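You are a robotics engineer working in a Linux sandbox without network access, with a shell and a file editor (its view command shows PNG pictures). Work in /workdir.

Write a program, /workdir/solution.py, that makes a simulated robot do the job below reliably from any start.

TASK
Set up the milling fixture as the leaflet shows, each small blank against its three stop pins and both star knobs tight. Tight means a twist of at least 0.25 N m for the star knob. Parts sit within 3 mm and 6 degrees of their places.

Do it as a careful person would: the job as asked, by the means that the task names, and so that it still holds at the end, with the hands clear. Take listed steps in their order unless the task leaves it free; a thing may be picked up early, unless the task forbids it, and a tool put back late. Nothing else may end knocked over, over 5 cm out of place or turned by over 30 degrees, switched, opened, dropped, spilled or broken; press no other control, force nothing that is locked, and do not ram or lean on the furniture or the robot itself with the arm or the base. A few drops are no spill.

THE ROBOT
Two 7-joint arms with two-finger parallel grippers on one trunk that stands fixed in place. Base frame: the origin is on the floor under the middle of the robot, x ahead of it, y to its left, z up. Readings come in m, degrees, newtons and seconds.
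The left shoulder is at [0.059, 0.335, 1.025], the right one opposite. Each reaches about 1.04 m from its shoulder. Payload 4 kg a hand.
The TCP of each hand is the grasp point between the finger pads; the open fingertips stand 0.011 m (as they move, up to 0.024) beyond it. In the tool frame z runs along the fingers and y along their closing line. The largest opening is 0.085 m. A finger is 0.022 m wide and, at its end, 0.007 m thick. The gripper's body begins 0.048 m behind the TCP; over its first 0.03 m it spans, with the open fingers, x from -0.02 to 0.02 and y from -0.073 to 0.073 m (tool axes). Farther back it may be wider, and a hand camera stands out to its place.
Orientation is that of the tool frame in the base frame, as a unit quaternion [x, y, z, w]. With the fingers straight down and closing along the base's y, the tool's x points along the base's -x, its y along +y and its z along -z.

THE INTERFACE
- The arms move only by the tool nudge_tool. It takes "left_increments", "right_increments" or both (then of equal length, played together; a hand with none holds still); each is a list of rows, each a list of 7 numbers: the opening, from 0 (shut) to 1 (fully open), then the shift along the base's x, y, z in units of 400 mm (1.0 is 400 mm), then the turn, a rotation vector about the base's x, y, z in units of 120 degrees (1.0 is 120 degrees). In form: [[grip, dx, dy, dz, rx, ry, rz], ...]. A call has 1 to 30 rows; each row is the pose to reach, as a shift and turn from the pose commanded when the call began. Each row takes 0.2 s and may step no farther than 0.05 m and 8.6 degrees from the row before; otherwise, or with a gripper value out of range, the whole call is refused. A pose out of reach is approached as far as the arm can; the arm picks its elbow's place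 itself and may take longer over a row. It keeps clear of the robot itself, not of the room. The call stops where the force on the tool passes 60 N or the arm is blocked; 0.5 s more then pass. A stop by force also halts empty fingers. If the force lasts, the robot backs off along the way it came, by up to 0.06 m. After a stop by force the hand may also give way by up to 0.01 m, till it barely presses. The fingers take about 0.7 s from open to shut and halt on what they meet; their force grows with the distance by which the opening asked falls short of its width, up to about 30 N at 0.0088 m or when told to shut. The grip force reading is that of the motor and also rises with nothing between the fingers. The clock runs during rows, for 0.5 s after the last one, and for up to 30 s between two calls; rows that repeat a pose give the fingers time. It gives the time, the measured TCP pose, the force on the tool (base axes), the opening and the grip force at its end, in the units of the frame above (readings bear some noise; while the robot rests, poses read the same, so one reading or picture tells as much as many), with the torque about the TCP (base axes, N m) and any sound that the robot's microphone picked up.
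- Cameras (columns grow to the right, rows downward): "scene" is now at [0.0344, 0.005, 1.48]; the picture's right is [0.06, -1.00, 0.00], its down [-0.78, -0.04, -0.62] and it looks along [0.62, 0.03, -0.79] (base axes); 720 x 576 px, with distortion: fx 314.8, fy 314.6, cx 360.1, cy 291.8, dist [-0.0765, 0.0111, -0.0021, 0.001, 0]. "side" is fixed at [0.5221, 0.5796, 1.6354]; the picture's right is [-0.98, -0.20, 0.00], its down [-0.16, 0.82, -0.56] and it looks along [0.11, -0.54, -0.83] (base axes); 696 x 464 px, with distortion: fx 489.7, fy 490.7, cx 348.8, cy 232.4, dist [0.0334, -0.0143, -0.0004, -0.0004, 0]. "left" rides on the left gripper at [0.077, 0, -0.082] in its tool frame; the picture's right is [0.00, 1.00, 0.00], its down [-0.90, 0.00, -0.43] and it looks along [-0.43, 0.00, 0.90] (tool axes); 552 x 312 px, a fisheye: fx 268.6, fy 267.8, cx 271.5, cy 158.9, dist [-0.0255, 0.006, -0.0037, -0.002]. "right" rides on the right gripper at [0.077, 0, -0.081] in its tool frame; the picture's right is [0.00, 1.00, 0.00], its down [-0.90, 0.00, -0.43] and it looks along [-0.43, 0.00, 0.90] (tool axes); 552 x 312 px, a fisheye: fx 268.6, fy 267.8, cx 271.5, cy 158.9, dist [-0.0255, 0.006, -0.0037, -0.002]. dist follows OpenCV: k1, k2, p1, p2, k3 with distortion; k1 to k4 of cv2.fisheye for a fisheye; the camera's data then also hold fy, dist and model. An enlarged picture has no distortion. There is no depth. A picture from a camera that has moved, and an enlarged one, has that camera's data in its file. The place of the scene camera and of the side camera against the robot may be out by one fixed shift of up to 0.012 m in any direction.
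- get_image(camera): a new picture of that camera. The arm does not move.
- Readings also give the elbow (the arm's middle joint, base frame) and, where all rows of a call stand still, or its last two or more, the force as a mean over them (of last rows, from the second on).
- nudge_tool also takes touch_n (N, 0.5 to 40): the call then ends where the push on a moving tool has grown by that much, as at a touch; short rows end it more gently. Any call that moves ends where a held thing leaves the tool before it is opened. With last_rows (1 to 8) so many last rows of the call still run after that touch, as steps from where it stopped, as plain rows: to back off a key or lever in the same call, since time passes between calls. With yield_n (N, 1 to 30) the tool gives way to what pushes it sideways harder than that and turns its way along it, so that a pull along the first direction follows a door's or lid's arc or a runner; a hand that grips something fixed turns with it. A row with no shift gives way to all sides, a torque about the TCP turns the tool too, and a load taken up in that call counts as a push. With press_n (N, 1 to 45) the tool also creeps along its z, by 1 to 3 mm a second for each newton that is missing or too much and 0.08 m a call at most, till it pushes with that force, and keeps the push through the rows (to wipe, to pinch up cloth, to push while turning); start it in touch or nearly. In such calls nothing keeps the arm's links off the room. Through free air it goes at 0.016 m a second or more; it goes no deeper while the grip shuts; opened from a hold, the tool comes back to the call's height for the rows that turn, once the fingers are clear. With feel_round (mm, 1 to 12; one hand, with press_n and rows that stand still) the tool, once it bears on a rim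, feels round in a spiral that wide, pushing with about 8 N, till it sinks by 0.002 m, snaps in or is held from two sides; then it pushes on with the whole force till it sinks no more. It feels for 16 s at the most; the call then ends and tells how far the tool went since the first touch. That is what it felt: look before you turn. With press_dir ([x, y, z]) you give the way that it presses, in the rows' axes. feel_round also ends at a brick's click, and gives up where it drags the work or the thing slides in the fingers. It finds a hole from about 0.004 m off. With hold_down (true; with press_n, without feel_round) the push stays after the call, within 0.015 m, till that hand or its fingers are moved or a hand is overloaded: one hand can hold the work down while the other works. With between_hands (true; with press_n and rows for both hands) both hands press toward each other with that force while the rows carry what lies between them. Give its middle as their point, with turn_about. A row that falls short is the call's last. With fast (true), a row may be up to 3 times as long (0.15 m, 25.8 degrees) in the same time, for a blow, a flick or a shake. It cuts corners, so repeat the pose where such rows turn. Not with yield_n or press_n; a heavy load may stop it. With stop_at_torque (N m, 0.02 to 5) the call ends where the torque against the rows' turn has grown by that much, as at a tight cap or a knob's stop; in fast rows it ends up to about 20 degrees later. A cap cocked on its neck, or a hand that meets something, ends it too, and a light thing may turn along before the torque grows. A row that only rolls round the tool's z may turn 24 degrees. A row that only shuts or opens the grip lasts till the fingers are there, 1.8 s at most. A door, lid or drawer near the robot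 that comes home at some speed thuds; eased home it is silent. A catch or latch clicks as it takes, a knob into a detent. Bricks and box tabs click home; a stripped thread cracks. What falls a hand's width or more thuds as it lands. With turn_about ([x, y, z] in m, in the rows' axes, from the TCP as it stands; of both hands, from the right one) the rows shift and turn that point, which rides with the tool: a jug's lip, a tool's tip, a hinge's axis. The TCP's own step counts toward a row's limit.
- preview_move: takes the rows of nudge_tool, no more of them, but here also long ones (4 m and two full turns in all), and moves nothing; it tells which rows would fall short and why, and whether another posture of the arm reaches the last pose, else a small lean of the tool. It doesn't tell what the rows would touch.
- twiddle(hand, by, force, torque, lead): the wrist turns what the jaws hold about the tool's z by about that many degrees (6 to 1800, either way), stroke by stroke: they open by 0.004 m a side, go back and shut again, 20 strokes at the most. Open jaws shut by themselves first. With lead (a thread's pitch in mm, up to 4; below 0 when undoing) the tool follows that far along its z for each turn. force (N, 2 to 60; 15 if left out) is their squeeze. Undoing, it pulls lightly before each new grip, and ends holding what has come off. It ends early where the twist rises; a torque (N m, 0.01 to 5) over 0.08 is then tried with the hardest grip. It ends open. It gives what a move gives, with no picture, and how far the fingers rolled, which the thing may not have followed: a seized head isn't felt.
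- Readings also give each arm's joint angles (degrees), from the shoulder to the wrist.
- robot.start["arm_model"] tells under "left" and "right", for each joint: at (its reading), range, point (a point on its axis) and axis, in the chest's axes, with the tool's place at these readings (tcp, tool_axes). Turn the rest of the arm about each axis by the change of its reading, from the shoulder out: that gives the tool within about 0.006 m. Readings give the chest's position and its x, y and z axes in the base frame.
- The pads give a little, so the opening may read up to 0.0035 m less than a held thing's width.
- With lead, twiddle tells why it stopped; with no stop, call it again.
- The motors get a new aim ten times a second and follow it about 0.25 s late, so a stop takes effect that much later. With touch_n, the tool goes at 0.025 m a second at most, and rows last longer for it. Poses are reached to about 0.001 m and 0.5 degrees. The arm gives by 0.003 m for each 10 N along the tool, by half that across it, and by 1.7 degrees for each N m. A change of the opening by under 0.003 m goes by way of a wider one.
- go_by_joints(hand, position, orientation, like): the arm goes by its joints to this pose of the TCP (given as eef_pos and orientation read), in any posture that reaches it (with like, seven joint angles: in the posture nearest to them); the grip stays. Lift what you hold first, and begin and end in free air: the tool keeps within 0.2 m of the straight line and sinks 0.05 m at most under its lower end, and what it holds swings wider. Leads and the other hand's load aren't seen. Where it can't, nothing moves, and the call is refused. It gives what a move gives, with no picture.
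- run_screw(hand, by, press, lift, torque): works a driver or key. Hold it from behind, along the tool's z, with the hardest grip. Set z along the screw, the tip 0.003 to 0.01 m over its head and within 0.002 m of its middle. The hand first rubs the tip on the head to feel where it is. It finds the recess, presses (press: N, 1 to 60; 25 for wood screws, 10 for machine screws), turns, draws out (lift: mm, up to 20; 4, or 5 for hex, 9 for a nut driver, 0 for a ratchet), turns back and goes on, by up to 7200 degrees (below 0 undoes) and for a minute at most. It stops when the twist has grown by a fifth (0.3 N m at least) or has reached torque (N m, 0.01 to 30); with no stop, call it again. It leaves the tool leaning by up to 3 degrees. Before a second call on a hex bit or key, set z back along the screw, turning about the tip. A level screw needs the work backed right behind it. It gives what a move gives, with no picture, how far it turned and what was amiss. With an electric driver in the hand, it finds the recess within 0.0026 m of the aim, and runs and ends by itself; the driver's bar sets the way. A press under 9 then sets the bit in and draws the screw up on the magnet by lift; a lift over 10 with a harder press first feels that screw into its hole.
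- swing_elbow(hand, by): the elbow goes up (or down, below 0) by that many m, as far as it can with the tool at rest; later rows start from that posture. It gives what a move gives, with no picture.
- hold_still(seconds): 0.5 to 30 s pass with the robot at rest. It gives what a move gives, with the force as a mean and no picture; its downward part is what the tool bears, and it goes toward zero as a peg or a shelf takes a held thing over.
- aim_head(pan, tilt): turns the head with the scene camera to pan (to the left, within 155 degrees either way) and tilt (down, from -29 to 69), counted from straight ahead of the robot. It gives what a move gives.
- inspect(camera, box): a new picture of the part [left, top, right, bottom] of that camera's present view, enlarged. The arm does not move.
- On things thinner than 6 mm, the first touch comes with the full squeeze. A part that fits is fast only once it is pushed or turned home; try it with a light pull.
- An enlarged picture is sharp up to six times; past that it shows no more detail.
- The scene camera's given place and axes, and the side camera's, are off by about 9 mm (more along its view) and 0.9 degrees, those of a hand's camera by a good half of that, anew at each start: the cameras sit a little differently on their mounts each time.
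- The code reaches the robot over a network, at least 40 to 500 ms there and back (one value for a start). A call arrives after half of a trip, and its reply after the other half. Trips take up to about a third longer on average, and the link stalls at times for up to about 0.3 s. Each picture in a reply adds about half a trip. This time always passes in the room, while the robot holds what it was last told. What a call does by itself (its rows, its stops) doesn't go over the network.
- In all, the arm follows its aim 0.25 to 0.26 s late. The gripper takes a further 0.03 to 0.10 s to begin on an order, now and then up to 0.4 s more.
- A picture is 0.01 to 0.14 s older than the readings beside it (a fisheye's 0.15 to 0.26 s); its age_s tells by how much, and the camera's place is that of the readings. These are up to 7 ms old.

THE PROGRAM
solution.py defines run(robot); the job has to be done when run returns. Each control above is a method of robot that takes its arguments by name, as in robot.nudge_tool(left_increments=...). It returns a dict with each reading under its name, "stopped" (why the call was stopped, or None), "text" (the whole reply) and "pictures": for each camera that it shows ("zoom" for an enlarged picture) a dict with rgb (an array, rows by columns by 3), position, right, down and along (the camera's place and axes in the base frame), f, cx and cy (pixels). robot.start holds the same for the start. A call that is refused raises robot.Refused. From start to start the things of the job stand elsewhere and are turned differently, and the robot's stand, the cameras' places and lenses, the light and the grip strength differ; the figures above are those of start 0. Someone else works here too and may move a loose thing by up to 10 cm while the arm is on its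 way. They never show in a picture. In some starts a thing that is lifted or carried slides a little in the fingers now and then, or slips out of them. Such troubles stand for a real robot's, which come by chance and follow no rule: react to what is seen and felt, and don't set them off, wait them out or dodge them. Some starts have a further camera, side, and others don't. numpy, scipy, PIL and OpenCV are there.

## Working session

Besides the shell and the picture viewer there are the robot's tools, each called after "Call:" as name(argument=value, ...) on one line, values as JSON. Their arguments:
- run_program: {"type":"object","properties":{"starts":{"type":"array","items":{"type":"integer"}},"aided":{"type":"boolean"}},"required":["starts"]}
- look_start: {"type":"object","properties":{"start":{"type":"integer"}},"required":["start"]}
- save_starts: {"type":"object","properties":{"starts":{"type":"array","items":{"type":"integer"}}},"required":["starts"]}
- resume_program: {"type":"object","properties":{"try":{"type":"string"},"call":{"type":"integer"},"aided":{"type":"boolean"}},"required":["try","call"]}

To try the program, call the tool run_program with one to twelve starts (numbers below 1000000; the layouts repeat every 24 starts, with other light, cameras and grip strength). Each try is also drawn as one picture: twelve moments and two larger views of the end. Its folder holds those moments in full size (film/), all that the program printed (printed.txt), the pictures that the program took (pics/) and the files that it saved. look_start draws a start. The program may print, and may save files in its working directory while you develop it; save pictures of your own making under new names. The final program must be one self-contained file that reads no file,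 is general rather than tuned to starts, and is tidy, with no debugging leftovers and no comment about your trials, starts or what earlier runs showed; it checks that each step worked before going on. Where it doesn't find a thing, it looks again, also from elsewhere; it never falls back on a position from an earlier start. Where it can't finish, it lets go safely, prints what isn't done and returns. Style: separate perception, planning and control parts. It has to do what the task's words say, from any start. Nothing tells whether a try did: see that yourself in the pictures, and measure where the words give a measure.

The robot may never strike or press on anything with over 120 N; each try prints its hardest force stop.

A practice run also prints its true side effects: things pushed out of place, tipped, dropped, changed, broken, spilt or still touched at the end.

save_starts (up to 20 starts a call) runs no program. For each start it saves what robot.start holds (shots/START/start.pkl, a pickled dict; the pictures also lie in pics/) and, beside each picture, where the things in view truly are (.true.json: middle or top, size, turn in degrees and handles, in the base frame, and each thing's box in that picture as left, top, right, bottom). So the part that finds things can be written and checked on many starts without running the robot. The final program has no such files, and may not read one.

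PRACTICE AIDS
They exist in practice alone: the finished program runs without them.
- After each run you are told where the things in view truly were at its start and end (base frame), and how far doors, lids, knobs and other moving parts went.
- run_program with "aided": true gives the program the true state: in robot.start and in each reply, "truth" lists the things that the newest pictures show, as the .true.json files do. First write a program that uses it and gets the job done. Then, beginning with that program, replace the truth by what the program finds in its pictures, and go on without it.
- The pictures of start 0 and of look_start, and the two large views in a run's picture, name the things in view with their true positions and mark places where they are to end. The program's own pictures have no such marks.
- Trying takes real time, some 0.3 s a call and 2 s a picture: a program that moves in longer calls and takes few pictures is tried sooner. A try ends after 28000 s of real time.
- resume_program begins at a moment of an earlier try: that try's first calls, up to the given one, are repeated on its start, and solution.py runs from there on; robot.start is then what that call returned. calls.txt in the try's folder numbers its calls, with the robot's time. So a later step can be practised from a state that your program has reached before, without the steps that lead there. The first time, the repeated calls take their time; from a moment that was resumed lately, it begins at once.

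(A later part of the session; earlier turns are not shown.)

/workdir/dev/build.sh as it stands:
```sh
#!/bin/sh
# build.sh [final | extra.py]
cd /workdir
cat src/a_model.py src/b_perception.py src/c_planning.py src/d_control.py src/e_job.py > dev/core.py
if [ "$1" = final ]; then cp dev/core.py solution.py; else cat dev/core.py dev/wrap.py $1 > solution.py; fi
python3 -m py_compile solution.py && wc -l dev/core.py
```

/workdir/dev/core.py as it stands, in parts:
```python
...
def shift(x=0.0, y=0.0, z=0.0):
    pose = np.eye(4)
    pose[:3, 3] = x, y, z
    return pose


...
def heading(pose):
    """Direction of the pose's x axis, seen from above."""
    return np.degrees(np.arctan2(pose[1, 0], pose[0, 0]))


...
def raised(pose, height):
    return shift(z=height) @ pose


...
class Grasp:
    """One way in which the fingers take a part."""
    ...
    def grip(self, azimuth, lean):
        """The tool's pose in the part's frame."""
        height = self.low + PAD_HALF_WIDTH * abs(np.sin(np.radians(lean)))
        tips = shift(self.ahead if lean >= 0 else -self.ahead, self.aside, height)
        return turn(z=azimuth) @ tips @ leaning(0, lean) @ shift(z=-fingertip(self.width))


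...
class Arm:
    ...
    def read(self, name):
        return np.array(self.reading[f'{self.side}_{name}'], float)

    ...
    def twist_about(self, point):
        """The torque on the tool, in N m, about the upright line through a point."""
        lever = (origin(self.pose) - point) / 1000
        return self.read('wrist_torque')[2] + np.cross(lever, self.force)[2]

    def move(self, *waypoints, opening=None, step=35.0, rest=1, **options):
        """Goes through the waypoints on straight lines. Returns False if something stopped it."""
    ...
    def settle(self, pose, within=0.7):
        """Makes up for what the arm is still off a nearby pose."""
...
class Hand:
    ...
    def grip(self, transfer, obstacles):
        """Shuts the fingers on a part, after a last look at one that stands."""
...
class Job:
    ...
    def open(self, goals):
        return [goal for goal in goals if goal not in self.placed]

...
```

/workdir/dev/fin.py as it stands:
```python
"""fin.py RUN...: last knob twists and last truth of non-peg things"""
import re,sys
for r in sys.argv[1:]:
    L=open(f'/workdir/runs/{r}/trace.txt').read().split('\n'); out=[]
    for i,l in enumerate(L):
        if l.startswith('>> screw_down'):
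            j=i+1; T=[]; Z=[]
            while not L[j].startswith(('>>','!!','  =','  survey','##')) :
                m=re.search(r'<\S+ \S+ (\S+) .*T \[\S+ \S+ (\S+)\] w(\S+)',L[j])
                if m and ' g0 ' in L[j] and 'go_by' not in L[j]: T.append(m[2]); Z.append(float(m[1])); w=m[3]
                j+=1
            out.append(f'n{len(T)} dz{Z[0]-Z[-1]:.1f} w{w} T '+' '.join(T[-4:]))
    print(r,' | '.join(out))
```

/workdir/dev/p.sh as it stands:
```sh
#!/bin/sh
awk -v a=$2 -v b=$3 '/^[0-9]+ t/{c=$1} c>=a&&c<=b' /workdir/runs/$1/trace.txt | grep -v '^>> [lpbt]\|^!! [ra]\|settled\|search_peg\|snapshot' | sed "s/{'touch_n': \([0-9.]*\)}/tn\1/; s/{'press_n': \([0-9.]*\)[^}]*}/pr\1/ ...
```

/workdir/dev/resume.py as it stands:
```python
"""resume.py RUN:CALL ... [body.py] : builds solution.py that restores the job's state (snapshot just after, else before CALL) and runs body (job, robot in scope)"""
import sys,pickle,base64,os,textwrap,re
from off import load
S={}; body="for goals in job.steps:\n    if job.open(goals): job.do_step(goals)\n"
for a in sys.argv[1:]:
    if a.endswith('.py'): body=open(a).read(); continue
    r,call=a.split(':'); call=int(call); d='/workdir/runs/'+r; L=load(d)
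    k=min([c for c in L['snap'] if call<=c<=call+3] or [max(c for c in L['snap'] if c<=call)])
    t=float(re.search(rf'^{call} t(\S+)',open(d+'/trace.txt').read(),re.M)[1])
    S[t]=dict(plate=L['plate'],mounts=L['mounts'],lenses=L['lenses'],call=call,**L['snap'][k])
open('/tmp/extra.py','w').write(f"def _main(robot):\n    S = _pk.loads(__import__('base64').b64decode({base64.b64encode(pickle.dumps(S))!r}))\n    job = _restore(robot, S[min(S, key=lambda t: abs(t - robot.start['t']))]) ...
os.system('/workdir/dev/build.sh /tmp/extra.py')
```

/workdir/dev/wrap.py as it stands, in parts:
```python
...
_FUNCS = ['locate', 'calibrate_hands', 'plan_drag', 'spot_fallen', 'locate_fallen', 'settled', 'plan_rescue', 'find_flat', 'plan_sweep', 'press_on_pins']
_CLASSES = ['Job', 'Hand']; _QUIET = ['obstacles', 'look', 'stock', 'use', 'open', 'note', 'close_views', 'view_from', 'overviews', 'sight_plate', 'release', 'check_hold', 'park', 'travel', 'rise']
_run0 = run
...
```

Call:
run_program(starts=[144,145,146,147,148,149,150,151,152,153,154,155], aided=true)

```text
start 144: the program ran to its end; ended at 1178 s after 572 calls; force stops 0; side effects: none; picture: runs/036_start144/film.png
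truly, at the start (base frame, m): rest button middle [0.57, 0.342, 0.759], turned -76.0 degrees; rest button middle [0.581, 0.297, 0.759], turned -76.0 degrees; rest button middle [0.592, 0.253, 0.759], turned -76.0 degrees; rest button middle [0.614, 0.353, 0.759], turned -76.0 degrees; rest button middle [0.625, 0.308, 0.759], turned -76.0 degrees; rest button middle [0.636, 0.264, 0.759], turned -76.0 degrees; stop pin middle [0.548, -0.147, 0.767], turned -81.0 degrees; stop pin middle [0.555, -0.193, 0.767], turned -81.0 degrees; stop pin middle [0.563, -0.238, 0.767], turned -81.0 degrees; stop pin middle [0.594, -0.14, 0.767], turned -81.0 degrees; stop pin middle [0.601, -0.185, 0.767], turned -81.0 degrees; stop pin middle [0.608, -0.231, 0.767], turned -81.0 degrees; small blank middle [0.802, 0.229, 0.75], turned -87.0 degrees; bridge clamp middle [0.843, 0.314, 0.747], turned 28.0 degrees; thick washer middle [0.569, 0.07, 0.754], turned -105.0 degrees; small blank middle [0.742, -0.128, 0.75], turned -92.0 degrees
truly, at the end (base frame, m): rest button middle [0.723, -0.014, 0.764], turned -60.0 degrees; rest button middle [0.755, 0.08, 0.764], turned -105.0 degrees; rest button middle [0.689, 0.08, 0.764], turned -75.0 degrees; rest button middle [0.689, 0.0, 0.765], turned -61.0 degrees; rest button middle [0.755, 0.0, 0.764], turned -61.0 degrees; rest button middle [0.723, 0.094, 0.764], turned -106.0 degrees; stop pin middle [0.782, -0.004, 0.773], turned -46.0 degrees; stop pin middle [0.689, -0.032, 0.773], turned -30.0 degrees; stop pin middle [0.689, 0.112, 0.773], turned -45.0 degrees; stop pin middle [0.759, 0.112, 0.773], turned -30.0 degrees; stop pin middle [0.759, -0.032, 0.773], turned -75.0 degrees; stop pin middle [0.781, 0.084,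 0.773], turned -45.0 degrees; small blank middle [0.725, 0.084, 0.786], turned -90.0 degrees; bridge clamp middle [0.756, 0.04, 0.803], turned -89.0 degrees; thick washer middle [0.757, 0.041, 0.812], turned -119.0 degrees; small blank middle [0.726, -0.004, 0.786], turned -90.0 degrees
Trying again, as the small blank is not where it should be.
The fixture is set up.
real 931s cpu 35s

start 145: the program ran to its end; ended at 1196 s after 539 calls; force stops 0; side effects: none; picture: runs/036_start145/film.png
truly, at the start (base frame, m): rest button middle [0.583, 0.357, 0.759], turned -94.0 degrees; rest button middle [0.579, 0.311, 0.759], turned -94.0 degrees; rest button middle [0.576, 0.265, 0.759], turned -94.0 degrees; rest button middle [0.629, 0.353, 0.759], turned -94.0 degrees; rest button middle [0.625, 0.308, 0.759], turned -94.0 degrees; rest button middle [0.622, 0.262, 0.759], turned -94.0 degrees; stop pin middle [0.562, -0.176, 0.767], turned -80.0 degrees; stop pin middle [0.57, -0.221, 0.767], turned -80.0 degrees; stop pin middle [0.578, -0.267, 0.767], turned -80.0 degrees; stop pin middle [0.607, -0.168, 0.767], turned -80.0 degrees; stop pin middle [0.615, -0.213, 0.767], turned -80.0 degrees; stop pin middle [0.624, -0.259, 0.767], turned -80.0 degrees; small blank middle [0.726, 0.21, 0.75], turned -88.0 degrees; bridge clamp middle [0.753, 0.302, 0.747], turned 25.0 degrees; thick washer middle [0.568, 0.083, 0.754], turned -102.0 degrees; small blank middle [0.73, -0.174, 0.75], turned -96.0 degrees
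truly, at the end (base frame, m): rest button middle [0.689, 0.08, 0.764], turned -105.0 degrees; rest button middle [0.723, -0.014, 0.764], turned -75.0 degrees; rest button middle [0.755, 0.08, 0.764], turned -120.0 degrees; rest button middle [0.723, 0.094, 0.764], turned -120.0 degrees; rest button middle [0.755, 0.0, 0.764], turned -75.0 degrees; rest button middle [0.689, 0.0, 0.765], turned -75.0 degrees; stop pin middle [0.689, -0.032, 0.773], turned -30.0 degrees; stop pin middle [0.781, -0.004, 0.773], turned -60.0 degrees; stop pin middle [0.759, -0.032, 0.773], turned -75.0 degrees; stop pin middle [0.759, 0.113, 0.773], turned -44.0 degrees; stop pin middle [0.781, 0.084, 0.773], turned -45.0 degrees; stop pin middle [0.689, 0.112, 0.773], turned -44.0 degrees; small blank middle [0.725, 0.085, 0.786], turned -89.0 degrees; bridge clamp middle [0.757, 0.04, 0.803], turned -90.0 degrees; thick washer middle [0.757, 0.04, 0.812], turned -120.0 degrees; small blank middle [0.725, -0.004, 0.786], turned -90.0 degrees
Trying again, as the bridge clamp is not where it should be.
The fixture is set up.
real 942s cpu 35s

start 146: the program ran to its end; ended at 1117 s after 607 calls; force stops 0; side effects: none; picture: runs/036_start146/film.png
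truly, at the start (base frame, m): rest button middle [0.577, 0.335, 0.759], turned -82.0 degrees; rest button middle [0.583, 0.29, 0.759], turned -82.0 degrees; rest button middle [0.59, 0.244, 0.759], turned -82.0 degrees; rest button middle [0.622, 0.342, 0.759], turned -82.0 degrees; rest button middle [0.629, 0.296, 0.759], turned -82.0 degrees; rest button middle [0.635, 0.251, 0.759], turned -82.0 degrees; stop pin middle [0.564, -0.178, 0.767], turned -76.0 degrees; stop pin middle [0.575, -0.223, 0.767], turned -76.0 degrees; stop pin middle [0.586, -0.268, 0.767], turned -76.0 degrees; stop pin middle [0.608, -0.167, 0.767], turned -76.0 degrees; stop pin middle [0.62, -0.212, 0.767], turned -76.0 degrees; stop pin middle [0.631, -0.256, 0.767], turned -76.0 degrees; small blank middle [0.772, 0.183, 0.75], turned -91.0 degrees; bridge clamp middle [0.766, 0.341, 0.747], turned 30.0 degrees; thick washer middle [0.553, 0.047, 0.754], turned -92.0 degrees; small blank middle [0.773, -0.157, 0.75], turned -105.0 degrees
truly, at the end (base frame, m): rest button middle [0.723, 0.094, 0.764], turned -106.0 degrees; rest button middle [0.689, 0.0, 0.764], turned -61.0 degrees; rest button middle [0.755, 0.0, 0.764], turned -119.0 degrees; rest button middle [0.689, 0.08, 0.765], turned -91.0 degrees; rest button middle [0.755, 0.08, 0.764], turned -106.0 degrees; rest button middle [0.723, -0.014, 0.764], turned -61.0 degrees; stop pin middle [0.781, -0.004, 0.773], turned -50.0 degrees; stop pin middle [0.689, 0.113, 0.773], turned -43.0 degrees; stop pin middle [0.689, -0.032, 0.773], turned -22.0 degrees; stop pin middle [0.759, 0.112, 0.773], turned -45.0 degrees; stop pin middle [0.782, 0.084, 0.773], turned -34.0 degrees; stop pin middle [0.759, -0.032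, 0.773], turned -76.0 degrees; small blank middle [0.725, -0.004, 0.786], turned -90.0 degrees; bridge clamp middle [0.756, 0.041, 0.803], turned -90.0 degrees; thick washer middle [0.758, 0.039, 0.812], turned -120.0 degrees; small blank middle [0.726, 0.084, 0.786], turned -90.0 degrees
Trying again, as a stop pin slipped out of the fingers.
The fixture is set up.
real 913s cpu 40s

start 147: the program ran to its end; ended at 1303 s after 596 calls; force stops 0; side effects: none; picture: runs/036_start147/film.png
truly, at the start (base frame, m): rest button middle [0.572, 0.35, 0.759], turned -78.0 degrees; rest button middle [0.581, 0.305, 0.759], turned -78.0 degrees; rest button middle [0.591, 0.26, 0.759], turned -78.0 degrees; rest button middle [0.617, 0.359, 0.759], turned -78.0 degrees; rest button middle [0.627, 0.314, 0.759], turned -78.0 degrees; rest button middle [0.636, 0.269, 0.759], turned -78.0 degrees; stop pin middle [0.545, -0.161, 0.767], turned -86.0 degrees; stop pin middle [0.549, -0.206, 0.767], turned -86.0 degrees; stop pin middle [0.552, -0.252, 0.767], turned -86.0 degrees; stop pin middle [0.591, -0.157, 0.767], turned -86.0 degrees; stop pin middle [0.594, -0.203, 0.767], turned -86.0 degrees; stop pin middle [0.598, -0.249, 0.767], turned -86.0 degrees; small blank middle [0.773, 0.219, 0.75], turned -108.0 degrees; bridge clamp middle [0.796, 0.354, 0.747], turned -11.0 degrees; thick washer middle [0.609, 0.07, 0.754], turned -97.0 degrees; small blank middle [0.798, -0.132, 0.75], turned -99.0 degrees
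truly, at the end (base frame, m): rest button middle [0.723, 0.094, 0.764], turned -106.0 degrees; rest button middle [0.755, 0.0, 0.764], turned -60.0 degrees; rest button middle [0.755, 0.08, 0.764], turned -106.0 degrees; rest button middle [0.689, 0.08, 0.764], turned -91.0 degrees; rest button middle [0.723, -0.014, 0.764], turned -59.0 degrees; rest button middle [0.689, 0.0, 0.764], turned -61.0 degrees; stop pin middle [0.781, 0.084, 0.773], turned -59.0 degrees; stop pin middle [0.689, 0.112, 0.773], turned -59.0 degrees; stop pin middle [0.759, -0.032, 0.773], turned -75.0 degrees; stop pin middle [0.759, 0.112, 0.773], turned -56.0 degrees; stop pin middle [0.689, -0.032, 0.773], turned -43.0 degrees; stop pin middle [0.781, -0.004, 0.773], turned -59.0 degrees; small blank middle [0.725, 0.084, 0.786], turned -90.0 degrees; bridge clamp middle [0.757, 0.04, 0.803], turned -90.0 degrees; thick washer middle [0.757, 0.04, 0.812], turned -120.0 degrees; small blank middle [0.725, -0.004, 0.786], turned -90.0 degrees
The fixture is set up.
real 1047s cpu 30s

start 148: the program ran to its end; ended at 1168 s after 606 calls; force stops 0; side effects: none; picture: runs/036_start148/film.png
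truly, at the start (base frame, m): rest button middle [0.583, 0.341, 0.759], turned -105.0 degrees; rest button middle [0.571, 0.297, 0.759], turned -105.0 degrees; rest button middle [0.559, 0.253, 0.759], turned -105.0 degrees; rest button middle [0.628, 0.329, 0.759], turned -105.0 degrees; rest button middle [0.616, 0.285, 0.759], turned -105.0 degrees; rest button middle [0.603, 0.241, 0.759], turned -105.0 degrees; stop pin middle [0.561, -0.156, 0.767], turned -93.0 degrees; stop pin middle [0.558, -0.202, 0.767], turned -93.0 degrees; stop pin middle [0.556, -0.248, 0.767], turned -93.0 degrees; stop pin middle [0.607, -0.158, 0.767], turned -93.0 degrees; stop pin middle [0.604, -0.204, 0.767], turned -93.0 degrees; stop pin middle [0.602, -0.25, 0.767], turned -93.0 degrees; small blank middle [0.738, 0.227, 0.75], turned -111.0 degrees; bridge clamp middle [0.822, 0.307, 0.747], turned 13.0 degrees; thick washer middle [0.546, 0.075, 0.754], turned -92.0 degrees; small blank middle [0.772, -0.156, 0.75], turned -100.0 degrees
truly, at the end (base frame, m): rest button middle [0.723, -0.014, 0.764], turned -88.0 degrees; rest button middle [0.755, 0.08, 0.764], turned -133.0 degrees; rest button middle [0.689, 0.08, 0.764], turned -105.0 degrees; rest button middle [0.755, 0.0, 0.764], turned -90.0 degrees; rest button middle [0.723, 0.094, 0.764], turned -135.0 degrees; rest button middle [0.689, 0.0, 0.765], turned 176.0 degrees; stop pin middle [0.759, 0.113, 0.773], turned -60.0 degrees; stop pin middle [0.759, -0.032, 0.773], turned -88.0 degrees; stop pin middle [0.689, 0.112, 0.773], turned -58.0 degrees; stop pin middle [0.781, -0.004, 0.773], turned -61.0 degrees; stop pin middle [0.781, 0.084, 0.773], turned -60.0 degrees; stop pin middle [0.689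, -0.033, 0.773], turned -44.0 degrees; small blank middle [0.725, 0.085, 0.786], turned -90.0 degrees; bridge clamp middle [0.757, 0.041, 0.803], turned -89.0 degrees; thick washer middle [0.756, 0.04, 0.812], turned -120.0 degrees; small blank middle [0.725, -0.004, 0.786], turned -90.0 degrees
Trying again, as a rest button slipped out of the fingers.
The fixture is set up.
real 991s cpu 41s

start 149: the program ran to its end; ended at 1192 s after 559 calls; force stops 0; side effects: none; picture: runs/036_start149/film.png
truly, at the start (base frame, m): rest button middle [0.583, 0.333, 0.759], turned -103.0 degrees; rest button middle [0.573, 0.288, 0.759], turned -103.0 degrees; rest button middle [0.563, 0.244, 0.759], turned -103.0 degrees; rest button middle [0.628, 0.323, 0.759], turned -103.0 degrees; rest button middle [0.618, 0.278, 0.759], turned -103.0 degrees; rest button middle [0.608, 0.234, 0.759], turned -103.0 degrees; stop pin middle [0.643, -0.128, 0.767], turned -92.0 degrees; stop pin middle [0.642, -0.174, 0.767], turned -92.0 degrees; stop pin middle [0.64, -0.22, 0.767], turned -92.0 degrees; stop pin middle [0.689, -0.13, 0.767], turned -92.0 degrees; stop pin middle [0.688, -0.176, 0.767], turned -92.0 degrees; stop pin middle [0.686, -0.222, 0.767], turned -92.0 degrees; small blank middle [0.862, 0.225, 0.75], turned -119.0 degrees; bridge clamp middle [0.721, 0.282, 0.747], turned 35.0 degrees; thick washer middle [0.57, 0.054, 0.754], turned -69.0 degrees; small blank middle [0.859, -0.148, 0.75], turned -118.0 degrees
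truly, at the end (base frame, m): rest button middle [0.689, 0.0, 0.764], turned -90.0 degrees; rest button middle [0.689, 0.08, 0.764], turned -120.0 degrees; rest button middle [0.723, -0.014, 0.764], turned -75.0 degrees; rest button middle [0.755, 0.08, 0.764], turned -132.0 degrees; rest button middle [0.723, 0.094, 0.764], turned -121.0 degrees; rest button middle [0.755, 0.0, 0.764], turned -136.0 degrees; stop pin middle [0.781, 0.084, 0.773], turned -60.0 degrees; stop pin middle [0.759, -0.032, 0.773], turned -90.0 degrees; stop pin middle [0.782, -0.004, 0.773], turned -75.0 degrees; stop pin middle [0.759, 0.112, 0.773], turned -46.0 degrees; stop pin middle [0.689, 0.112, 0.773], turned -59.0 degrees; stop pin middle [0.689, -0.032, 0.773], turned -45.0 degrees; small blank middle [0.725, 0.084, 0.786], turned -90.0 degrees; bridge clamp middle [0.757, 0.041, 0.803], turned -90.0 degrees; thick washer middle [0.693, 0.04, 0.812], turned -61.0 degrees; small blank middle [0.726, -0.004, 0.786], turned -90.0 degrees
The fixture is set up.
real 957s cpu 29s

start 150: the program ran to its end; ended at 1175 s after 591 calls; force stops 0; side effects: none; picture: runs/036_start150/film.png
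truly, at the start (base frame, m): rest button middle [0.611, 0.323, 0.759], turned -101.0 degrees; rest button middle [0.602, 0.278, 0.759], turned -101.0 degrees; rest button middle [0.593, 0.233, 0.759], turned -101.0 degrees; rest button middle [0.656, 0.314, 0.759], turned -101.0 degrees; rest button middle [0.647, 0.269, 0.759], turned -101.0 degrees; rest button middle [0.639, 0.224, 0.759], turned -101.0 degrees; stop pin middle [0.54, -0.139, 0.767], turned -88.0 degrees; stop pin middle [0.542, -0.185, 0.767], turned -88.0 degrees; stop pin middle [0.543, -0.231, 0.767], turned -88.0 degrees; stop pin middle [0.586, -0.138, 0.767], turned -88.0 degrees; stop pin middle [0.587, -0.184, 0.767], turned -88.0 degrees; stop pin middle [0.589, -0.23, 0.767], turned -88.0 degrees; small blank middle [0.794, 0.184, 0.75], turned -98.0 degrees; bridge clamp middle [0.853, 0.286, 0.747], turned 32.0 degrees; thick washer middle [0.585, 0.047, 0.754], turned -104.0 degrees; small blank middle [0.702, -0.149, 0.75], turned -110.0 degrees
truly, at the end (base frame, m): rest button middle [0.723, 0.094, 0.764], turned -134.0 degrees; rest button middle [0.755, 0.08, 0.764], turned -120.0 degrees; rest button middle [0.723, -0.014, 0.764], turned -136.0 degrees; rest button middle [0.689, 0.08, 0.765], turned -118.0 degrees; rest button middle [0.689, 0.0, 0.765], turned -75.0 degrees; rest button middle [0.755, 0.0, 0.764], turned -135.0 degrees; stop pin middle [0.759, 0.113, 0.773], turned -47.0 degrees; stop pin middle [0.781, 0.084, 0.773], turned -59.0 degrees; stop pin middle [0.759, -0.032, 0.773], turned -79.0 degrees; stop pin middle [0.781, -0.004, 0.773], turned -61.0 degrees; stop pin middle [0.689, 0.112, 0.773], turned -60.0 degrees; stop pin middle [0.689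, -0.032, 0.773], turned -44.0 degrees; small blank middle [0.725, -0.004, 0.786], turned -90.0 degrees; bridge clamp middle [0.757, 0.041, 0.803], turned -90.0 degrees; thick washer middle [0.757, 0.04, 0.812], turned -120.0 degrees; small blank middle [0.725, 0.085, 0.786], turned -90.0 degrees
The fixture is set up.
real 977s cpu 36s

start 151: the program ran to its end; ended at 1237 s after 592 calls; force stops 0; side effects: none; picture: runs/036_start151/film.png
truly, at the start (base frame, m): rest button middle [0.642, 0.379, 0.759], turned -93.0 degrees; rest button middle [0.639, 0.333, 0.759], turned -93.0 degrees; rest button middle [0.637, 0.288, 0.759], turned -93.0 degrees; rest button middle [0.688, 0.377, 0.759], turned -93.0 degrees; rest button middle [0.685, 0.331, 0.759], turned -93.0 degrees; rest button middle [0.683, 0.285, 0.759], turned -93.0 degrees; stop pin middle [0.581, -0.16, 0.767], turned -99.0 degrees; stop pin middle [0.574, -0.205, 0.767], turned -99.0 degrees; stop pin middle [0.566, -0.251, 0.767], turned -99.0 degrees; stop pin middle [0.626, -0.167, 0.767], turned -99.0 degrees; stop pin middle [0.619, -0.213, 0.767], turned -99.0 degrees; stop pin middle [0.612, -0.258, 0.767], turned -99.0 degrees; small blank middle [0.888, 0.214, 0.75], turned -126.0 degrees; bridge clamp middle [0.855, 0.343, 0.747], turned -14.0 degrees; thick washer middle [0.595, 0.059, 0.754], turned -121.0 degrees; small blank middle [0.719, -0.162, 0.75], turned -87.0 degrees
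truly, at the end (base frame, m): rest button middle [0.723, 0.094, 0.764], turned -134.0 degrees; rest button middle [0.755, 0.08, 0.764], turned -120.0 degrees; rest button middle [0.723, -0.014, 0.764], turned -72.0 degrees; rest button middle [0.689, 0.08, 0.765], turned -105.0 degrees; rest button middle [0.689, 0.0, 0.765], turned -75.0 degrees; rest button middle [0.755, 0.0, 0.764], turned -75.0 degrees; stop pin middle [0.759, 0.113, 0.773], turned -80.0 degrees; stop pin middle [0.689, -0.032, 0.773], turned -61.0 degrees; stop pin middle [0.689, 0.112, 0.773], turned -57.0 degrees; stop pin middle [0.782, -0.004, 0.773], turned -77.0 degrees; stop pin middle [0.759, -0.032, 0.773], turned -90.0 degrees; stop pin middle [0.781, 0.084, 0.773], turned -59.0 degrees; small blank middle [0.726, -0.004, 0.786], turned -90.0 degrees; bridge clamp middle [0.757, 0.04, 0.803], turned -90.0 degrees; thick washer middle [0.693, 0.04, 0.813], turned -120.0 degrees; small blank middle [0.725, 0.084, 0.786], turned -90.0 degrees
Trying again, as a stop pin slipped out of the fingers.
The fixture is set up.
real 982s cpu 33s

start 152: the program ran to its end; ended at 1171 s after 564 calls; force stops 0; side effects: none; picture: runs/036_start152/film.png
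truly, at the start (base frame, m): rest button middle [0.592, 0.301, 0.759], turned -74.0 degrees; rest button middle [0.605, 0.256, 0.759], turned -74.0 degrees; rest button middle [0.618, 0.212, 0.759], turned -74.0 degrees; rest button middle [0.637, 0.313, 0.759], turned -74.0 degrees; rest button middle [0.649, 0.269, 0.759], turned -74.0 degrees; rest button middle [0.662, 0.225, 0.759], turned -74.0 degrees; stop pin middle [0.565, -0.168, 0.767], turned -74.0 degrees; stop pin middle [0.578, -0.212, 0.767], turned -74.0 degrees; stop pin middle [0.591, -0.256, 0.767], turned -74.0 degrees; stop pin middle [0.609, -0.155, 0.767], turned -74.0 degrees; stop pin middle [0.622, -0.199, 0.767], turned -74.0 degrees; stop pin middle [0.636, -0.243, 0.767], turned -74.0 degrees; small blank middle [0.762, 0.237, 0.75], turned -92.0 degrees; bridge clamp middle [0.76, 0.34, 0.747], turned -31.0 degrees; thick washer middle [0.57, 0.044, 0.754], turned -90.0 degrees; small blank middle [0.787, -0.151, 0.75], turned -110.0 degrees
truly, at the end (base frame, m): rest button middle [0.755, 0.08, 0.764], turned -105.0 degrees; rest button middle [0.723, 0.094, 0.764], turned -90.0 degrees; rest button middle [0.755, 0.0, 0.764], turned -105.0 degrees; rest button middle [0.689, 0.0, 0.764], turned -61.0 degrees; rest button middle [0.689, 0.08, 0.764], turned -91.0 degrees; rest button middle [0.723, -0.014, 0.764], turned -106.0 degrees; stop pin middle [0.759, 0.112, 0.773], turned -44.0 degrees; stop pin middle [0.782, -0.004, 0.773], turned -58.0 degrees; stop pin middle [0.759, -0.032, 0.773], turned -61.0 degrees; stop pin middle [0.781, 0.084, 0.773], turned -45.0 degrees; stop pin middle [0.689, 0.112, 0.773], turned -34.0 degrees; stop pin middle [0.689, -0.032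, 0.773], turned -30.0 degrees; small blank middle [0.725, 0.084, 0.786], turned -90.0 degrees; bridge clamp middle [0.756, 0.039, 0.803], turned -90.0 degrees; thick washer middle [0.757, 0.04, 0.812], turned -119.0 degrees; small blank middle [0.726, -0.004, 0.786], turned -90.0 degrees
The fixture is set up.
real 901s cpu 30s

start 153: the program ran to its end; ended at 1206 s after 638 calls; force stops 0; side effects: none; picture: runs/036_start153/film.png
truly, at the start (base frame, m): rest button middle [0.554, 0.316, 0.759], turned -86.0 degrees; rest button middle [0.557, 0.27, 0.759], turned -86.0 degrees; rest button middle [0.56, 0.224, 0.759], turned -86.0 degrees; rest button middle [0.6, 0.319, 0.759], turned -86.0 degrees; rest button middle [0.603, 0.273, 0.759], turned -86.0 degrees; rest button middle [0.606, 0.228, 0.759], turned -86.0 degrees; stop pin middle [0.602, -0.202, 0.767], turned -66.0 degrees; stop pin middle [0.62, -0.244, 0.767], turned -66.0 degrees; stop pin middle [0.639, -0.287, 0.767], turned -66.0 degrees; stop pin middle [0.644, -0.184, 0.767], turned -66.0 degrees; stop pin middle [0.663, -0.226, 0.767], turned -66.0 degrees; stop pin middle [0.681, -0.268, 0.767], turned -66.0 degrees; small blank middle [0.754, 0.222, 0.75], turned -115.0 degrees; bridge clamp middle [0.715, 0.347, 0.747], turned 2.0 degrees; thick washer middle [0.609, 0.057, 0.754], turned -81.0 degrees; small blank middle [0.842, -0.167, 0.75], turned -98.0 degrees
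truly, at the end (base frame, m): rest button middle [0.689, 0.08, 0.764], turned -105.0 degrees; rest button middle [0.689, 0.0, 0.764], turned -62.0 degrees; rest button middle [0.755, 0.0, 0.764], turned -116.0 degrees; rest button middle [0.723, 0.094, 0.764], turned -120.0 degrees; rest button middle [0.755, 0.08, 0.764], turned -124.0 degrees; rest button middle [0.723, -0.014, 0.764], turned -120.0 degrees; stop pin middle [0.759, -0.032, 0.773], turned -61.0 degrees; stop pin middle [0.781, 0.084, 0.773], turned -36.0 degrees; stop pin middle [0.781, -0.004, 0.773], turned -46.0 degrees; stop pin middle [0.759, 0.113, 0.773], turned -32.0 degrees; stop pin middle [0.689, -0.032, 0.773], turned -16.0 degrees; stop pin middle [0.689, 0.112, 0.773], turned -34.0 degrees; small blank middle [0.725, 0.085, 0.786], turned -90.0 degrees; bridge clamp middle [0.757, 0.041, 0.803], turned -90.0 degrees; thick washer middle [0.693, 0.04, 0.812], turned -120.0 degrees; small blank middle [0.726, -0.004, 0.786], turned -90.0 degrees
Trying again, as a rest button slipped out of the fingers.
Trying again, as a stop pin slipped out of the fingers.
Trying again, as a stop pin slipped out of the fingers.
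Trying again, as the fingers missed the star knob.
The fixture is set up.
real 1045s cpu 44s

start 154: the program ran to its end; ended at 1131 s after 616 calls; force stops 0; side effects: none; picture: runs/036_start154/film.png
truly, at the start (base frame, m): rest button middle [0.598, 0.349, 0.759], turned -115.0 degrees; rest button middle [0.578, 0.307, 0.759], turned -115.0 degrees; rest button middle [0.558, 0.266, 0.759], turned -115.0 degrees; rest button middle [0.639, 0.329, 0.759], turned -115.0 degrees; rest button middle [0.62, 0.287, 0.759], turned -115.0 degrees; rest button middle [0.6, 0.246, 0.759], turned -115.0 degrees; stop pin middle [0.577, -0.188, 0.767], turned -82.0 degrees; stop pin middle [0.583, -0.233, 0.767], turned -82.0 degrees; stop pin middle [0.589, -0.279, 0.767], turned -82.0 degrees; stop pin middle [0.622, -0.182, 0.767], turned -82.0 degrees; stop pin middle [0.629, -0.227, 0.767], turned -82.0 degrees; stop pin middle [0.635, -0.273, 0.767], turned -82.0 degrees; small blank middle [0.778, 0.249, 0.75], turned -100.0 degrees; bridge clamp middle [0.791, 0.354, 0.747], turned 24.0 degrees; thick washer middle [0.619, 0.056, 0.754], turned -88.0 degrees; small blank middle [0.766, -0.124, 0.75], turned -119.0 degrees
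truly, at the end (base frame, m): rest button middle [0.689, 0.0, 0.764], turned -106.0 degrees; rest button middle [0.689, 0.08, 0.764], turned -118.0 degrees; rest button middle [0.723, -0.014, 0.764], turned -89.0 degrees; rest button middle [0.755, 0.08, 0.764], turned -150.0 degrees; rest button middle [0.723, 0.094, 0.764], turned -135.0 degrees; rest button middle [0.755, 0.0, 0.764], turned -149.0 degrees; stop pin middle [0.689, -0.032, 0.773], turned -45.0 degrees; stop pin middle [0.759, -0.032, 0.773], turned -76.0 degrees; stop pin middle [0.689, 0.113, 0.773], turned -50.0 degrees; stop pin middle [0.759, 0.113, 0.773], turned -44.0 degrees; stop pin middle [0.782, -0.004, 0.773], turned -59.0 degrees; stop pin middle [0.781, 0.084, 0.773], turned -45.0 degrees; small blank middle [0.725, 0.085, 0.786], turned -90.0 degrees; bridge clamp middle [0.756, 0.04, 0.803], turned -90.0 degrees; thick washer middle [0.757, 0.041, 0.812], turned -120.0 degrees; small blank middle [0.726, -0.004, 0.786], turned -90.0 degrees
Trying again, as the small blank does not lie snug against its pins.
Trying again, as the bridge clamp is not where it should be.
The fixture is set up.
real 957s cpu 37s

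start 155: the program ran to its end; ended at 1172 s after 542 calls; force stops 0; side effects: none; picture: runs/036_start155/film.png
truly, at the start (base frame, m): rest button middle [0.556, 0.334, 0.759], turned -81.0 degrees; rest button middle [0.562, 0.288, 0.759], turned -81.0 degrees; rest button middle [0.569, 0.243, 0.759], turned -81.0 degrees; rest button middle [0.601, 0.34, 0.759], turned -81.0 degrees; rest button middle [0.608, 0.295, 0.759], turned -81.0 degrees; rest button middle [0.615, 0.249, 0.759], turned -81.0 degrees; stop pin middle [0.597, -0.183, 0.767], turned -63.0 degrees; stop pin middle [0.618, -0.224, 0.767], turned -63.0 degrees; stop pin middle [0.639, -0.265, 0.767], turned -63.0 degrees; stop pin middle [0.638, -0.162, 0.767], turned -63.0 degrees; stop pin middle [0.659, -0.203, 0.767], turned -63.0 degrees; stop pin middle [0.68, -0.244, 0.767], turned -63.0 degrees; small blank middle [0.729, 0.21, 0.75], turned -95.0 degrees; bridge clamp middle [0.725, 0.294, 0.747], turned 3.0 degrees; thick washer middle [0.543, 0.074, 0.754], turned -91.0 degrees; small blank middle [0.825, -0.162, 0.75], turned -90.0 degrees
truly, at the end (base frame, m): rest button middle [0.723, 0.094, 0.764], turned -105.0 degrees; rest button middle [0.723, -0.014, 0.764], turned -59.0 degrees; rest button middle [0.755, 0.0, 0.764], turned -117.0 degrees; rest button middle [0.689, 0.08, 0.765], turned -92.0 degrees; rest button middle [0.689, 0.0, 0.765], turned -60.0 degrees; rest button middle [0.755, 0.08, 0.764], turned -105.0 degrees; stop pin middle [0.781, -0.004, 0.773], turned -46.0 degrees; stop pin middle [0.689, 0.112, 0.773], turned -30.0 degrees; stop pin middle [0.689, -0.032, 0.773], turned -15.0 degrees; stop pin middle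 [0.759, 0.112, 0.773], turned -31.0 degrees; stop pin middle [0.781, 0.084, 0.773], turned -31.0 degrees; stop pin middle [0.759, -0.032, 0.773], turned -60.0 degrees; small blank middle [0.725, 0.084, 0.786], turned -90.0 degrees; bridge clamp middle [0.757, 0.04, 0.803], turned -89.0 degrees; thick washer middle [0.757, 0.04, 0.812], turned -121.0 degrees; small blank middle [0.725, -0.004, 0.786], turned -90.0 degrees
The fixture is set up.
real 895s cpu 31s
```

```bash
cd /workdir/dev; sed -i "s/_QUIET = \['obstacles',/_QUIET = ['regrip', 'obstacles',/" wrap.py; for r in ../runs/035_* ../runs/036_*; do sed -i '/^>> regrip/d' $r/trace.txt; done; python3 fin.py 035_start123 $(cd ../runs; ls -d 036_*); python3 ev.py 036_start153 036_start146 036_start148 036_start151 | cut -c1-200
```

```text
035_start123 n69 dz7.3 w36.7/31 T 0.14 0.43 0.35 0.11 | n68 dz4.9 w36.0/30 T 0.4 0.2 0.07 0.1
036_start144 n58 dz5.8 w35.3/29 T 0.29 0.07 0.52 0.55 | n67 dz5.9 w36.9/29 T 0.25 0.5 0.49 0.51
036_start145 n58 dz5.7 w35.9/32 T 0.43 -0.04 0.41 0.42 | n62 dz5.5 w36.5/32 T 0.37 0.41 -0.01 0.58
036_start146 n58 dz5.0 w35.6/41 T 0.05 0.35 0.52 0.46 | n57 dz6.1 w37.1/41 T 0.24 0.74 0.35 0.62
036_start147 n69 dz5.9 w36.9/21 T 0.05 0.37 0.39 0.22 | n68 dz6.2 w35.7/19 T 0.17 0.03 0.0 0.14
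036_start148 n61 dz5.4 w36.9/25 T 0.38 0.43 0.37 0.53 | n67 dz6.1 w36.7/24 T 0.46 0.24 0.14 0.15
036_start149 n58 dz6.1 w36.0/36 T 0.3 0.06 0.51 0.45 | n58 dz5.6 w37.1/36 T 0.27 0.45 0.51 0.43
036_start150 n82 dz6.2 w36.8/21 T 0.07 0.4 0.4 0.32 | n68 dz5.4 w36.5/20 T -0.02 0.31 0.17 0.34
036_start151 n70 dz7.0 w35.5/25 T 0.23 0.06 -0.05 0.23 | n58 dz5.3 w36.5/29 T 0.27 0.33 0.47 0.51
036_start152 n56 dz6.6 w36.7/41 T -0.18 0.49 0.62 0.52 | n57 dz6.2 w36.1/41 T 0.19 0.49 0.55 0.43
036_start153 n75 dz5.9 w36.9/22 T 0.27 0.2 0.17 0.32 | n69 dz5.4 w36.8/22 T 0.29 0.33 0.25 0.15
036_start154 n61 dz5.6 w37.4/34 T 0.29 0.44 0.49 0.41 | n69 dz5.2 w35.8/34 T 0.53 0.31 0.12 0.12
036_start155 n58 dz5.9 w35.6/39 T 0.44 0.02 0.48 0.45 | n54 dz5.5 w36.5/38 T -0.35 0.43 0.45 0.45
===== 036_start153
77 Trouble a rest button slipped out of the fingers
89 v23 (B<602 274 758 h-63 t0> m06)
138 feel <768.6 79.4 815.6 h43.1 t30.0> F [-1.8 -3.2  7.8] T [0.01, -0.03, 0.01] w0.1/18  STOP the held thing left the tool ['the right tool went since the first touch: [-0.0079, -0.0017, 0.0032]']
139 Trouble a stop pin slipped out of the fingers
150 v37 (P<780 84 764 h109 t0> m17)
169 Trouble a stop pin slipped out of the fingers
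181 v46 (P<662 -225 758 h20 t0> m09)
192 feel <687.2 109.4 798.3 h44.4 t22.8> F [-0.3 -1.3  7.3] T [0.15, 0.18, 0.04] w12.0/22   ['the right tool went since the first touch: [0.0014, 0.0003, -0.0021]']
351 Trouble the fingers missed the star knob
===== 036_start146
124 feel <777.2 79.0 799.3 h44.9 t30.2> F [-1.  -0.6  7.3] T [0.17, 0.11, 0.0] w11.4/40   ['the right tool went since the first touch: [-0.0001, -0.0012, -0.0022]']
169 feel <778.8 -5.9 800.8 h29.7 t22.8> F [-0.8 -1.   7.3] T [0.21, 0.11, 0.01] w11.5/41   ['the right tool went since the first touch: [0.0013, -0.0004, -0.0017]']
194 Trouble a stop pin slipped out of the fingers
206 v34 (P<688 -31 765 h13 t0> m16)
===== 036_start148
39 Trouble a rest button slipped out of the fingers
51 v20 (B<753 -3 772 h60 t68> m19)
51    rescu r gh0.0 gt88.9 w16 <575 -360 747 h0 t90> c0.33
74 v27 (B<575 -359 747 h0 t90> m14)
74    rescu r gh0.0 gt60.0 w16 <689 -0 769 h30 t0> c5.71
84 feel <669.6 -10.7 785.3 h30.1 t61.8> F [-0.4 -0.6  6.7] T [0.02, -0.01, -0.04] w15.6/24  STOP it sank and bears again, or is held from two sides ['the right tool went since the first touch: [-0.004
===== 036_start151
126 Trouble a stop pin slipped out of the fingers
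137 v30 (P<580 -160 759 h139 t0> m06)
```

```bash
cd /workdir/dev; cat fin.py; ./p.sh 036_start153 344 364 200 | grep -v truth; python3 - <<'E'
import re
for r in (147,150,151,153,148):
    T=open(f'/workdir/runs/036_start{r}/trace.txt').read().split('>> screw_down')[1:]
    for t in T:
        t=t.split('>> ')[0]
        print(r,[float(m) for m in re.findall(r' n4 g0 .*? T \[\S+ \S+ (\S+)\]',t)])
E
```

```text
"""fin.py RUN...: last knob twists and last truth of non-peg things"""
import re,sys
for r in sys.argv[1:]:
    L=open(f'/workdir/runs/{r}/trace.txt').read().split('\n'); out=[]
    for i,l in enumerate(L):
        if l.startswith('>> screw_down'):
            j=i+1; T=[]; Z=[]
            while not L[j].startswith(('>>','!!','  =','  survey','##')) :
                m=re.search(r'<\S+ \S+ (\S+) .*T \[\S+ \S+ (\S+)\] w(\S+)',L[j])
                if m and ' g0 ' in L[j] and 'go_by' not in L[j]: T.append(m[2]); Z.append(float(m[1])); w=m[3]
                j+=1
            out.append(f'n{len(T)} dz{Z[0]-Z[-1]:.1f} w{w} T '+' '.join(T[-4:]))
    print(r,' | '.join(out))
347 r n16 g52 d[ 108.8 369.4 -175.4] <609.0 -80.4 824.6 h34.4 t21.9> F [ 0.1 0.4 -0. ] T [0.02, 0.02, 0.03] w51.8/0 q [11, 42, -15, 95, 15, 22, 0] 
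 = locate view84 star knob<613.4 -79.0 739.9 h-19.4 t0.0> 7.00 -> (<612.9 -80.0 739.9 h-18.5 t0.0>, 0.83) 0.1s
349 r n11 g52 d[ -0.6 -1. -46. ] tn5.0 <607.0 -81.5 779.0 h35.4 t21.6> F [-0.6 -1. 0.3] T [0.0, -0.02, 0.0] w51.8/0 
350 r n2 g52 d[ 1. -0. -0.4] <608.8 -81.7 778.7 h35.5 t22.1> F [-0.1 -0.8 -0.5] T [0.01, -0.01, -0.01] w51.8/0 
351 r n3 g0 d[0. 0. 0.] <608.7 -81.7 778.6 h35.5 t22.1> F [-0.1 -0.1 -0.2] T [0.0, 0.0, 0.0] w0.0/18 
!! grip Trouble the fingers missed the star knob
!! take Trouble the fingers missed the star knob
!! screw_on Trouble the fingers missed the star knob
!! fit Trouble the fingers missed the star knob
>> empty_hands
352 r n3 g7 d[0. 0. 0.] <608.7 -81.7 778.6 h35.4 t22.1> F [ 0.1 -0. 0.2] T [0.01, 0.03, -0.01] w8.0/0 
353 r n6 g7 d[ 0. 0. 46.] <608.5 -80.7 824.2 h35.5 t22.1> F [ 0.1 0.3 -0. ] T [-0.02, 0.03, 0.0] w8.0/0 
354 r n16 g7 d[-109. -368.5 175.8] <500.2 -449.9 1000.2 h-15.0 t15.1> F [-0.3 -0.2 0.1] T [-0.03, -0.02, -0.05] w8.0/0 q [-20, 12, -6, 102, 1, 49, -1] 
 survey (view85, view86) rack<641.7 -234.8 739.9 h113.8 t0.0> rack<580.6 273.1 739.9 h94.2 t0.0> star knob<547.7 125.1 739.9 h17.4 t0.0> star knob<550.5 -59.3 739.9 h-16.1 t0.0> washer tray<612.6 29.1
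 = locate view87 star knob<756.5 40.3 815.4 h-0.0 t0.0> 3.00 -> (<759.8 53.3 815.4 h7.5 t0.0>, 0.08) 0.0s
 = locate view87 star knob<756.5 40.3 815.4 h-0.0 t0.0> 10.00 -> (<743.4 40.8 815.4 h24.9 t0.0>, 0.08) 0.1s
 = locate view87 star knob<756.5 40.3 815.4 h-0.0 t0.0> 20.00 -> (<735.4 45.5 815.4 h-0.5 t0.0>, 0.22) 0.1s
 = locate view87 star knob<692.5 40.3 815.4 h-0.0 t0.0> 3.00 -> (<690.7 40.5 815.4 h-2.6 t0.0>, 0.21) 0.0s
 = locate view87 star knob<692.5 40.3 815.4 h-0.0 t0.0> 10.00 -> (<681.4 46.6 815.4 h-34.6 t0.0>, 0.22) 0.1s
 = locate view87 star knob<692.5 40.3 815.4 h-0.0 t0.0> 20.00 -> (<681.2 46.2 815.4 h-36.2 t0.0>, 0.22) 0.1s
>> advance [2]
>> fit Transfer('left', star knob<550.5 -59.3 739.9 h-16.1 t0.0>, <-4.0 2.8 38.6 h-18.0 t22.0>, 36, <756.5 40.3 815.4 h-12.0 t0.0>, 0.02, 16) star knob<756.5 40.3 815.4 h-0.0 t0.0>
>> screw_on Transfer('left', star knob<550.5 -59.3 739.9 h-16.1 t0.0>, <-4.0 2.8 38.6 h-18.0 t22.0>, 36, <756.5 40.3 815.4 h-12.0 t0.0>, 0.02, 16) star knob<756.5 40.3 815.4 h-0.0 t0.0>
>> grip Transfer('left', star knob<550.5 -59.3 739.9 h-16.1 t0.0>, <-4.0 2.8 38.6 h-18.0 t22.0>, 36, <756.5 40.3 815.4 h-12.0 t0.0>, 0.02, 16) [52]
358 l n18 g52 d[ 47.5 -505.4 -175. ] <546.8 -55.9 825.6 h-34.1 t22.2> F [ 0.2 -0.6 0.1] T [-0.02, -0.05, 0.04] w52.0/0 q [33, 42, -8, 92, 19, 23, -21] 
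 = locate view88 star knob<550.5 -59.3 739.9 h-16.1 t0.0> 7.00 -> (<549.8 -59.4 739.9 h-15.8 t0.0>, 0.94) 0.1s
360 l n11 g52 d[ -0.6 -0.1 -46.2] tn5.0 <547.2 -55.4 778.7 h-33.6 t22.2> F [ 0.1 0.2 -0.3] T [-0.04, 0.01, 0.02] w52.0/0 
361 l n3 g0 d[0. 0. 0.] <547.3 -55.4 779.3 h-33.6 t22.2> F [ 0.1 0. -0.1] T [-0.02, -0.03, 0.0] w36.0/22 
362 l n3 g0 d[0. 0. 8.] <546.9 -55.1 786.5 h-33.6 t22.2> F [0.2 0.6 0. ] T [-0.01, 0.02, 0.0] w36.0/22 
363 l n14 g0 d[206.8 99.1 87.8] <754.1 42.8 873.4 h-30.0 t22.1> F [ 0.1 -0.1 -0.2] T [0.03, 0.0, 0.02] w36.0/21 q [14, 55, -15, 56, 13, 47, 1] 
364 l n3 g0 d[-0.1 0.1 -8.9] tn4.0 <754.0 43.5 865.4 h-30.0 t22.3> F [ 0.1 -0.7 -0.5] T [0.0, -0.02, 0.01] w36.0/22 

147 [0.33, 0.39, 0.24, 0.19, 0.38, 0.22, 0.24, 0.24, 0.34, 0.26, 0.21, 0.05, 0.37, 0.39, 0.22]
147 [0.17, 0.36, 0.46, 0.43, 0.39, 0.21, 0.27, 0.19, 0.08, 0.32, 0.38, 0.17, 0.03, 0.0, 0.14]
150 [0.21, 0.24, 0.19, 0.1, -0.02, 0.18, 0.11, 0.24, 0.15, 0.06, 0.15, 0.29, 0.22, 0.26, 0.22, 0.1, 0.02, 0.22, 0.27, 0.24, 0.21, 0.06, 0.26, 0.4, 0.4, 0.32]
150 [0.17, 0.03, 0.02, 0.31, 0.19, 0.01, -0.01, 0.19, 0.25, 0.15, 0.19, 0.08, -0.02, 0.31, 0.17, 0.34]
151 [0.32, 0.28, 0.35, 0.37, 0.49, 0.35, 0.21, 0.15, 0.15, 0.28, 0.23, 0.36, 0.23, -0.05, 0.23]
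151 [0.07, 0.01, 0.15, 0.28, 0.27, 0.33, 0.47, 0.51]
153 [0.23, 0.26, 0.24, 0.06, 0.25, 0.21, 0.27, 0.34, 0.23, 0.21, 0.12, -0.05, 0.15, 0.29, 0.27, 0.15, 0.27, 0.2, 0.17, 0.32]
153 [0.29, 0.15, 0.2, 0.1, 0.16, 0.39, 0.39, 0.21, 0.21, 0.28, -0.01, 0.29, 0.33, 0.25, 0.15]
148 [0.37, 0.33, 0.39, 0.38, 0.43, 0.37, 0.53]
148 [0.33, 0.29, 0.27, 0.19, 0.41, 0.49, 0.24, 0.27, 0.23, 0.1, 0.21, 0.46, 0.24, 0.14, 0.15]
```

```bash
cd /workdir/dev; grep -n "screw_down\|screw_on" ../runs/036_start150/trace.txt | cut -c1-220; tail -12 ../runs/036_start150/trace.txt | cut -c1-200
```

```text
613:>> screw_on  Transfer('right', star knob<561.5 -73.2 739.7 h-34.1 t0.0>, <-3.9 -3.0 38.6 h54.0 t22.0>, 36, <757.4 40.0 815.2 h-24.0 t0.0>, 0.02, 14) star knob<757.4 40.0 815.2 h0.0 t0.0>
627:>> screw_down <757.4 40.0 815.2 h0.0 t0.0>
778:>> screw_on  Transfer('left', star knob<619.5 171.4 739.7 h39.7 t0.0>, <1.4 4.7 38.6 h-90.0 t22.0>, 36, <693.4 40.0 815.2 h60.0 t0.0>, 2.62, 8) star knob<693.4 40.0 815.2 h0.0 t0.0>
792:>> screw_down <693.4 40.0 815.2 h0.0 t0.0>
581 t1158.6 l  n4 g0 d[ 0.5  0.5 -0.1]  <688.7 43.4 854.9 h-33.4 t21.9> F [-0.3 -1.7  0.8] T [-0.02, 0.08, 0.08] w37.4/20   
582 t1160.1 l  n4 g0 d[ 0.6  0.3 -0.1]  <690.5 43.8 855.2 h-40.4 t21.9> F [-0.3 -2.4 -0.1] T [0.1, -0.07, -0.02] w36.2/20   
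583 t1161.6 l  n4 g0 d[ 0.5  0.3 -0.1]  <691.6 43.2 855.1 h-46.8 t22.2> F [ 1.1 -3.7  0.5] T [-0.01, -0.06, 0.31] w36.2/22   
584 t1163.1 l  n4 g0 d[0.5 0.2 0. ]  <692.2 42.2 855.0 h-53.2 t22.5> F [ 1.9 -4.6  1.1] T [-0.03, -0.12, 0.17] w36.2/21   
585 t1164.6 l  n4 g0 d[0.5 0.2 0. ]  <691.1 43.5 855.1 h-59.6 t22.0> F [-2.6 -2.6  2.3] T [-0.01, 0.02, 0.34] w36.5/20   
586 t1166.5 l  n3 g44 d[0. 0. 0.]  <691.1 43.5 855.1 h-59.6 t22.0> F [ 0.  -0.1  0.1] T [-0.03, -0.03, -0.01] w43.4/0   
587 t1168.4 l  n6 g44 d[ 0.  0. 46.]  <691.5 43.8 899.7 h-60.0 t22.1> F [-0.1 -0.1  0.2] T [0.0, 0.01, 0.02] w43.4/0   
>> take_stock [2]
588 t1172.3 l  n16 g44 d[-191.9  405.7   99.7]  <498.6 451.1 999.4 h15.1 t15.2> F [-0.2  0.3  0.1] T [-0.02, -0.05, 0.03] w43.4/0 q [-20, 12, -5, 103, 1, 48, 0]  
  survey (view70, view71) rack<625.9 274.2 739.7 h79.2 t0.0> rack<565.7 -184.6 739.7 h91.5 t0.0> washer tray<578.4 19.1 739.7 h76.0 t0.0> thick washer<571.4 -9.1 751.7 h76.0 t0.0> thick washer<585.4 4
  = locate view72 star knob<757.4 40.0 815.2 h0.0 t0.0> 3.00 -> (<756.6 39.8 815.2 h11.7 t0.0>, 0.97) 0.0s
  = locate view72 star knob<693.4 40.0 815.2 h0.0 t0.0> 3.00 -> (<693.4 40.1 815.2 h-23.7 t0.0>, 0.99) 0.0s
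```

```bash
cd /workdir/dev; cat > /tmp/body.py <<'E'
arm = job.arms['left']; axis = np.array([693.4, 40.0, 815.2])
for low, ahead in [(13, 4), (13, -4), (13, -1), (13, 1.5), (13, 6.5), (13, 9), (13, 12), (19, 2), (8, 6), (13, 4)]:
    g = Grasp(36, low, ahead, ())
    st = lambda h: shift(*axis) @ g.grip(h, 22)
    arm.move(opening=52, rest=3)
    arm.move(*[st(h) for h in np.linspace(heading(arm.pose), 15, 11)], rest=2)
    arm.settle(st(15)); arm.aim = st(15)
    arm.move(opening=0.0, rest=3)
    out = []
    for h in range(10, -66, -5):
        arm.move(st(h), rest=3); out.append(int(round(100 * arm.twist_about(axis))))
    print(low, ahead, out, sorted(out)[-3:])
arm.move(opening=52, rest=3); arm.move(raised(arm.aim, 60))
E
python3 resume.py 036_start150:585 /tmp/body.py
```

```text
1923 dev/core.py
```

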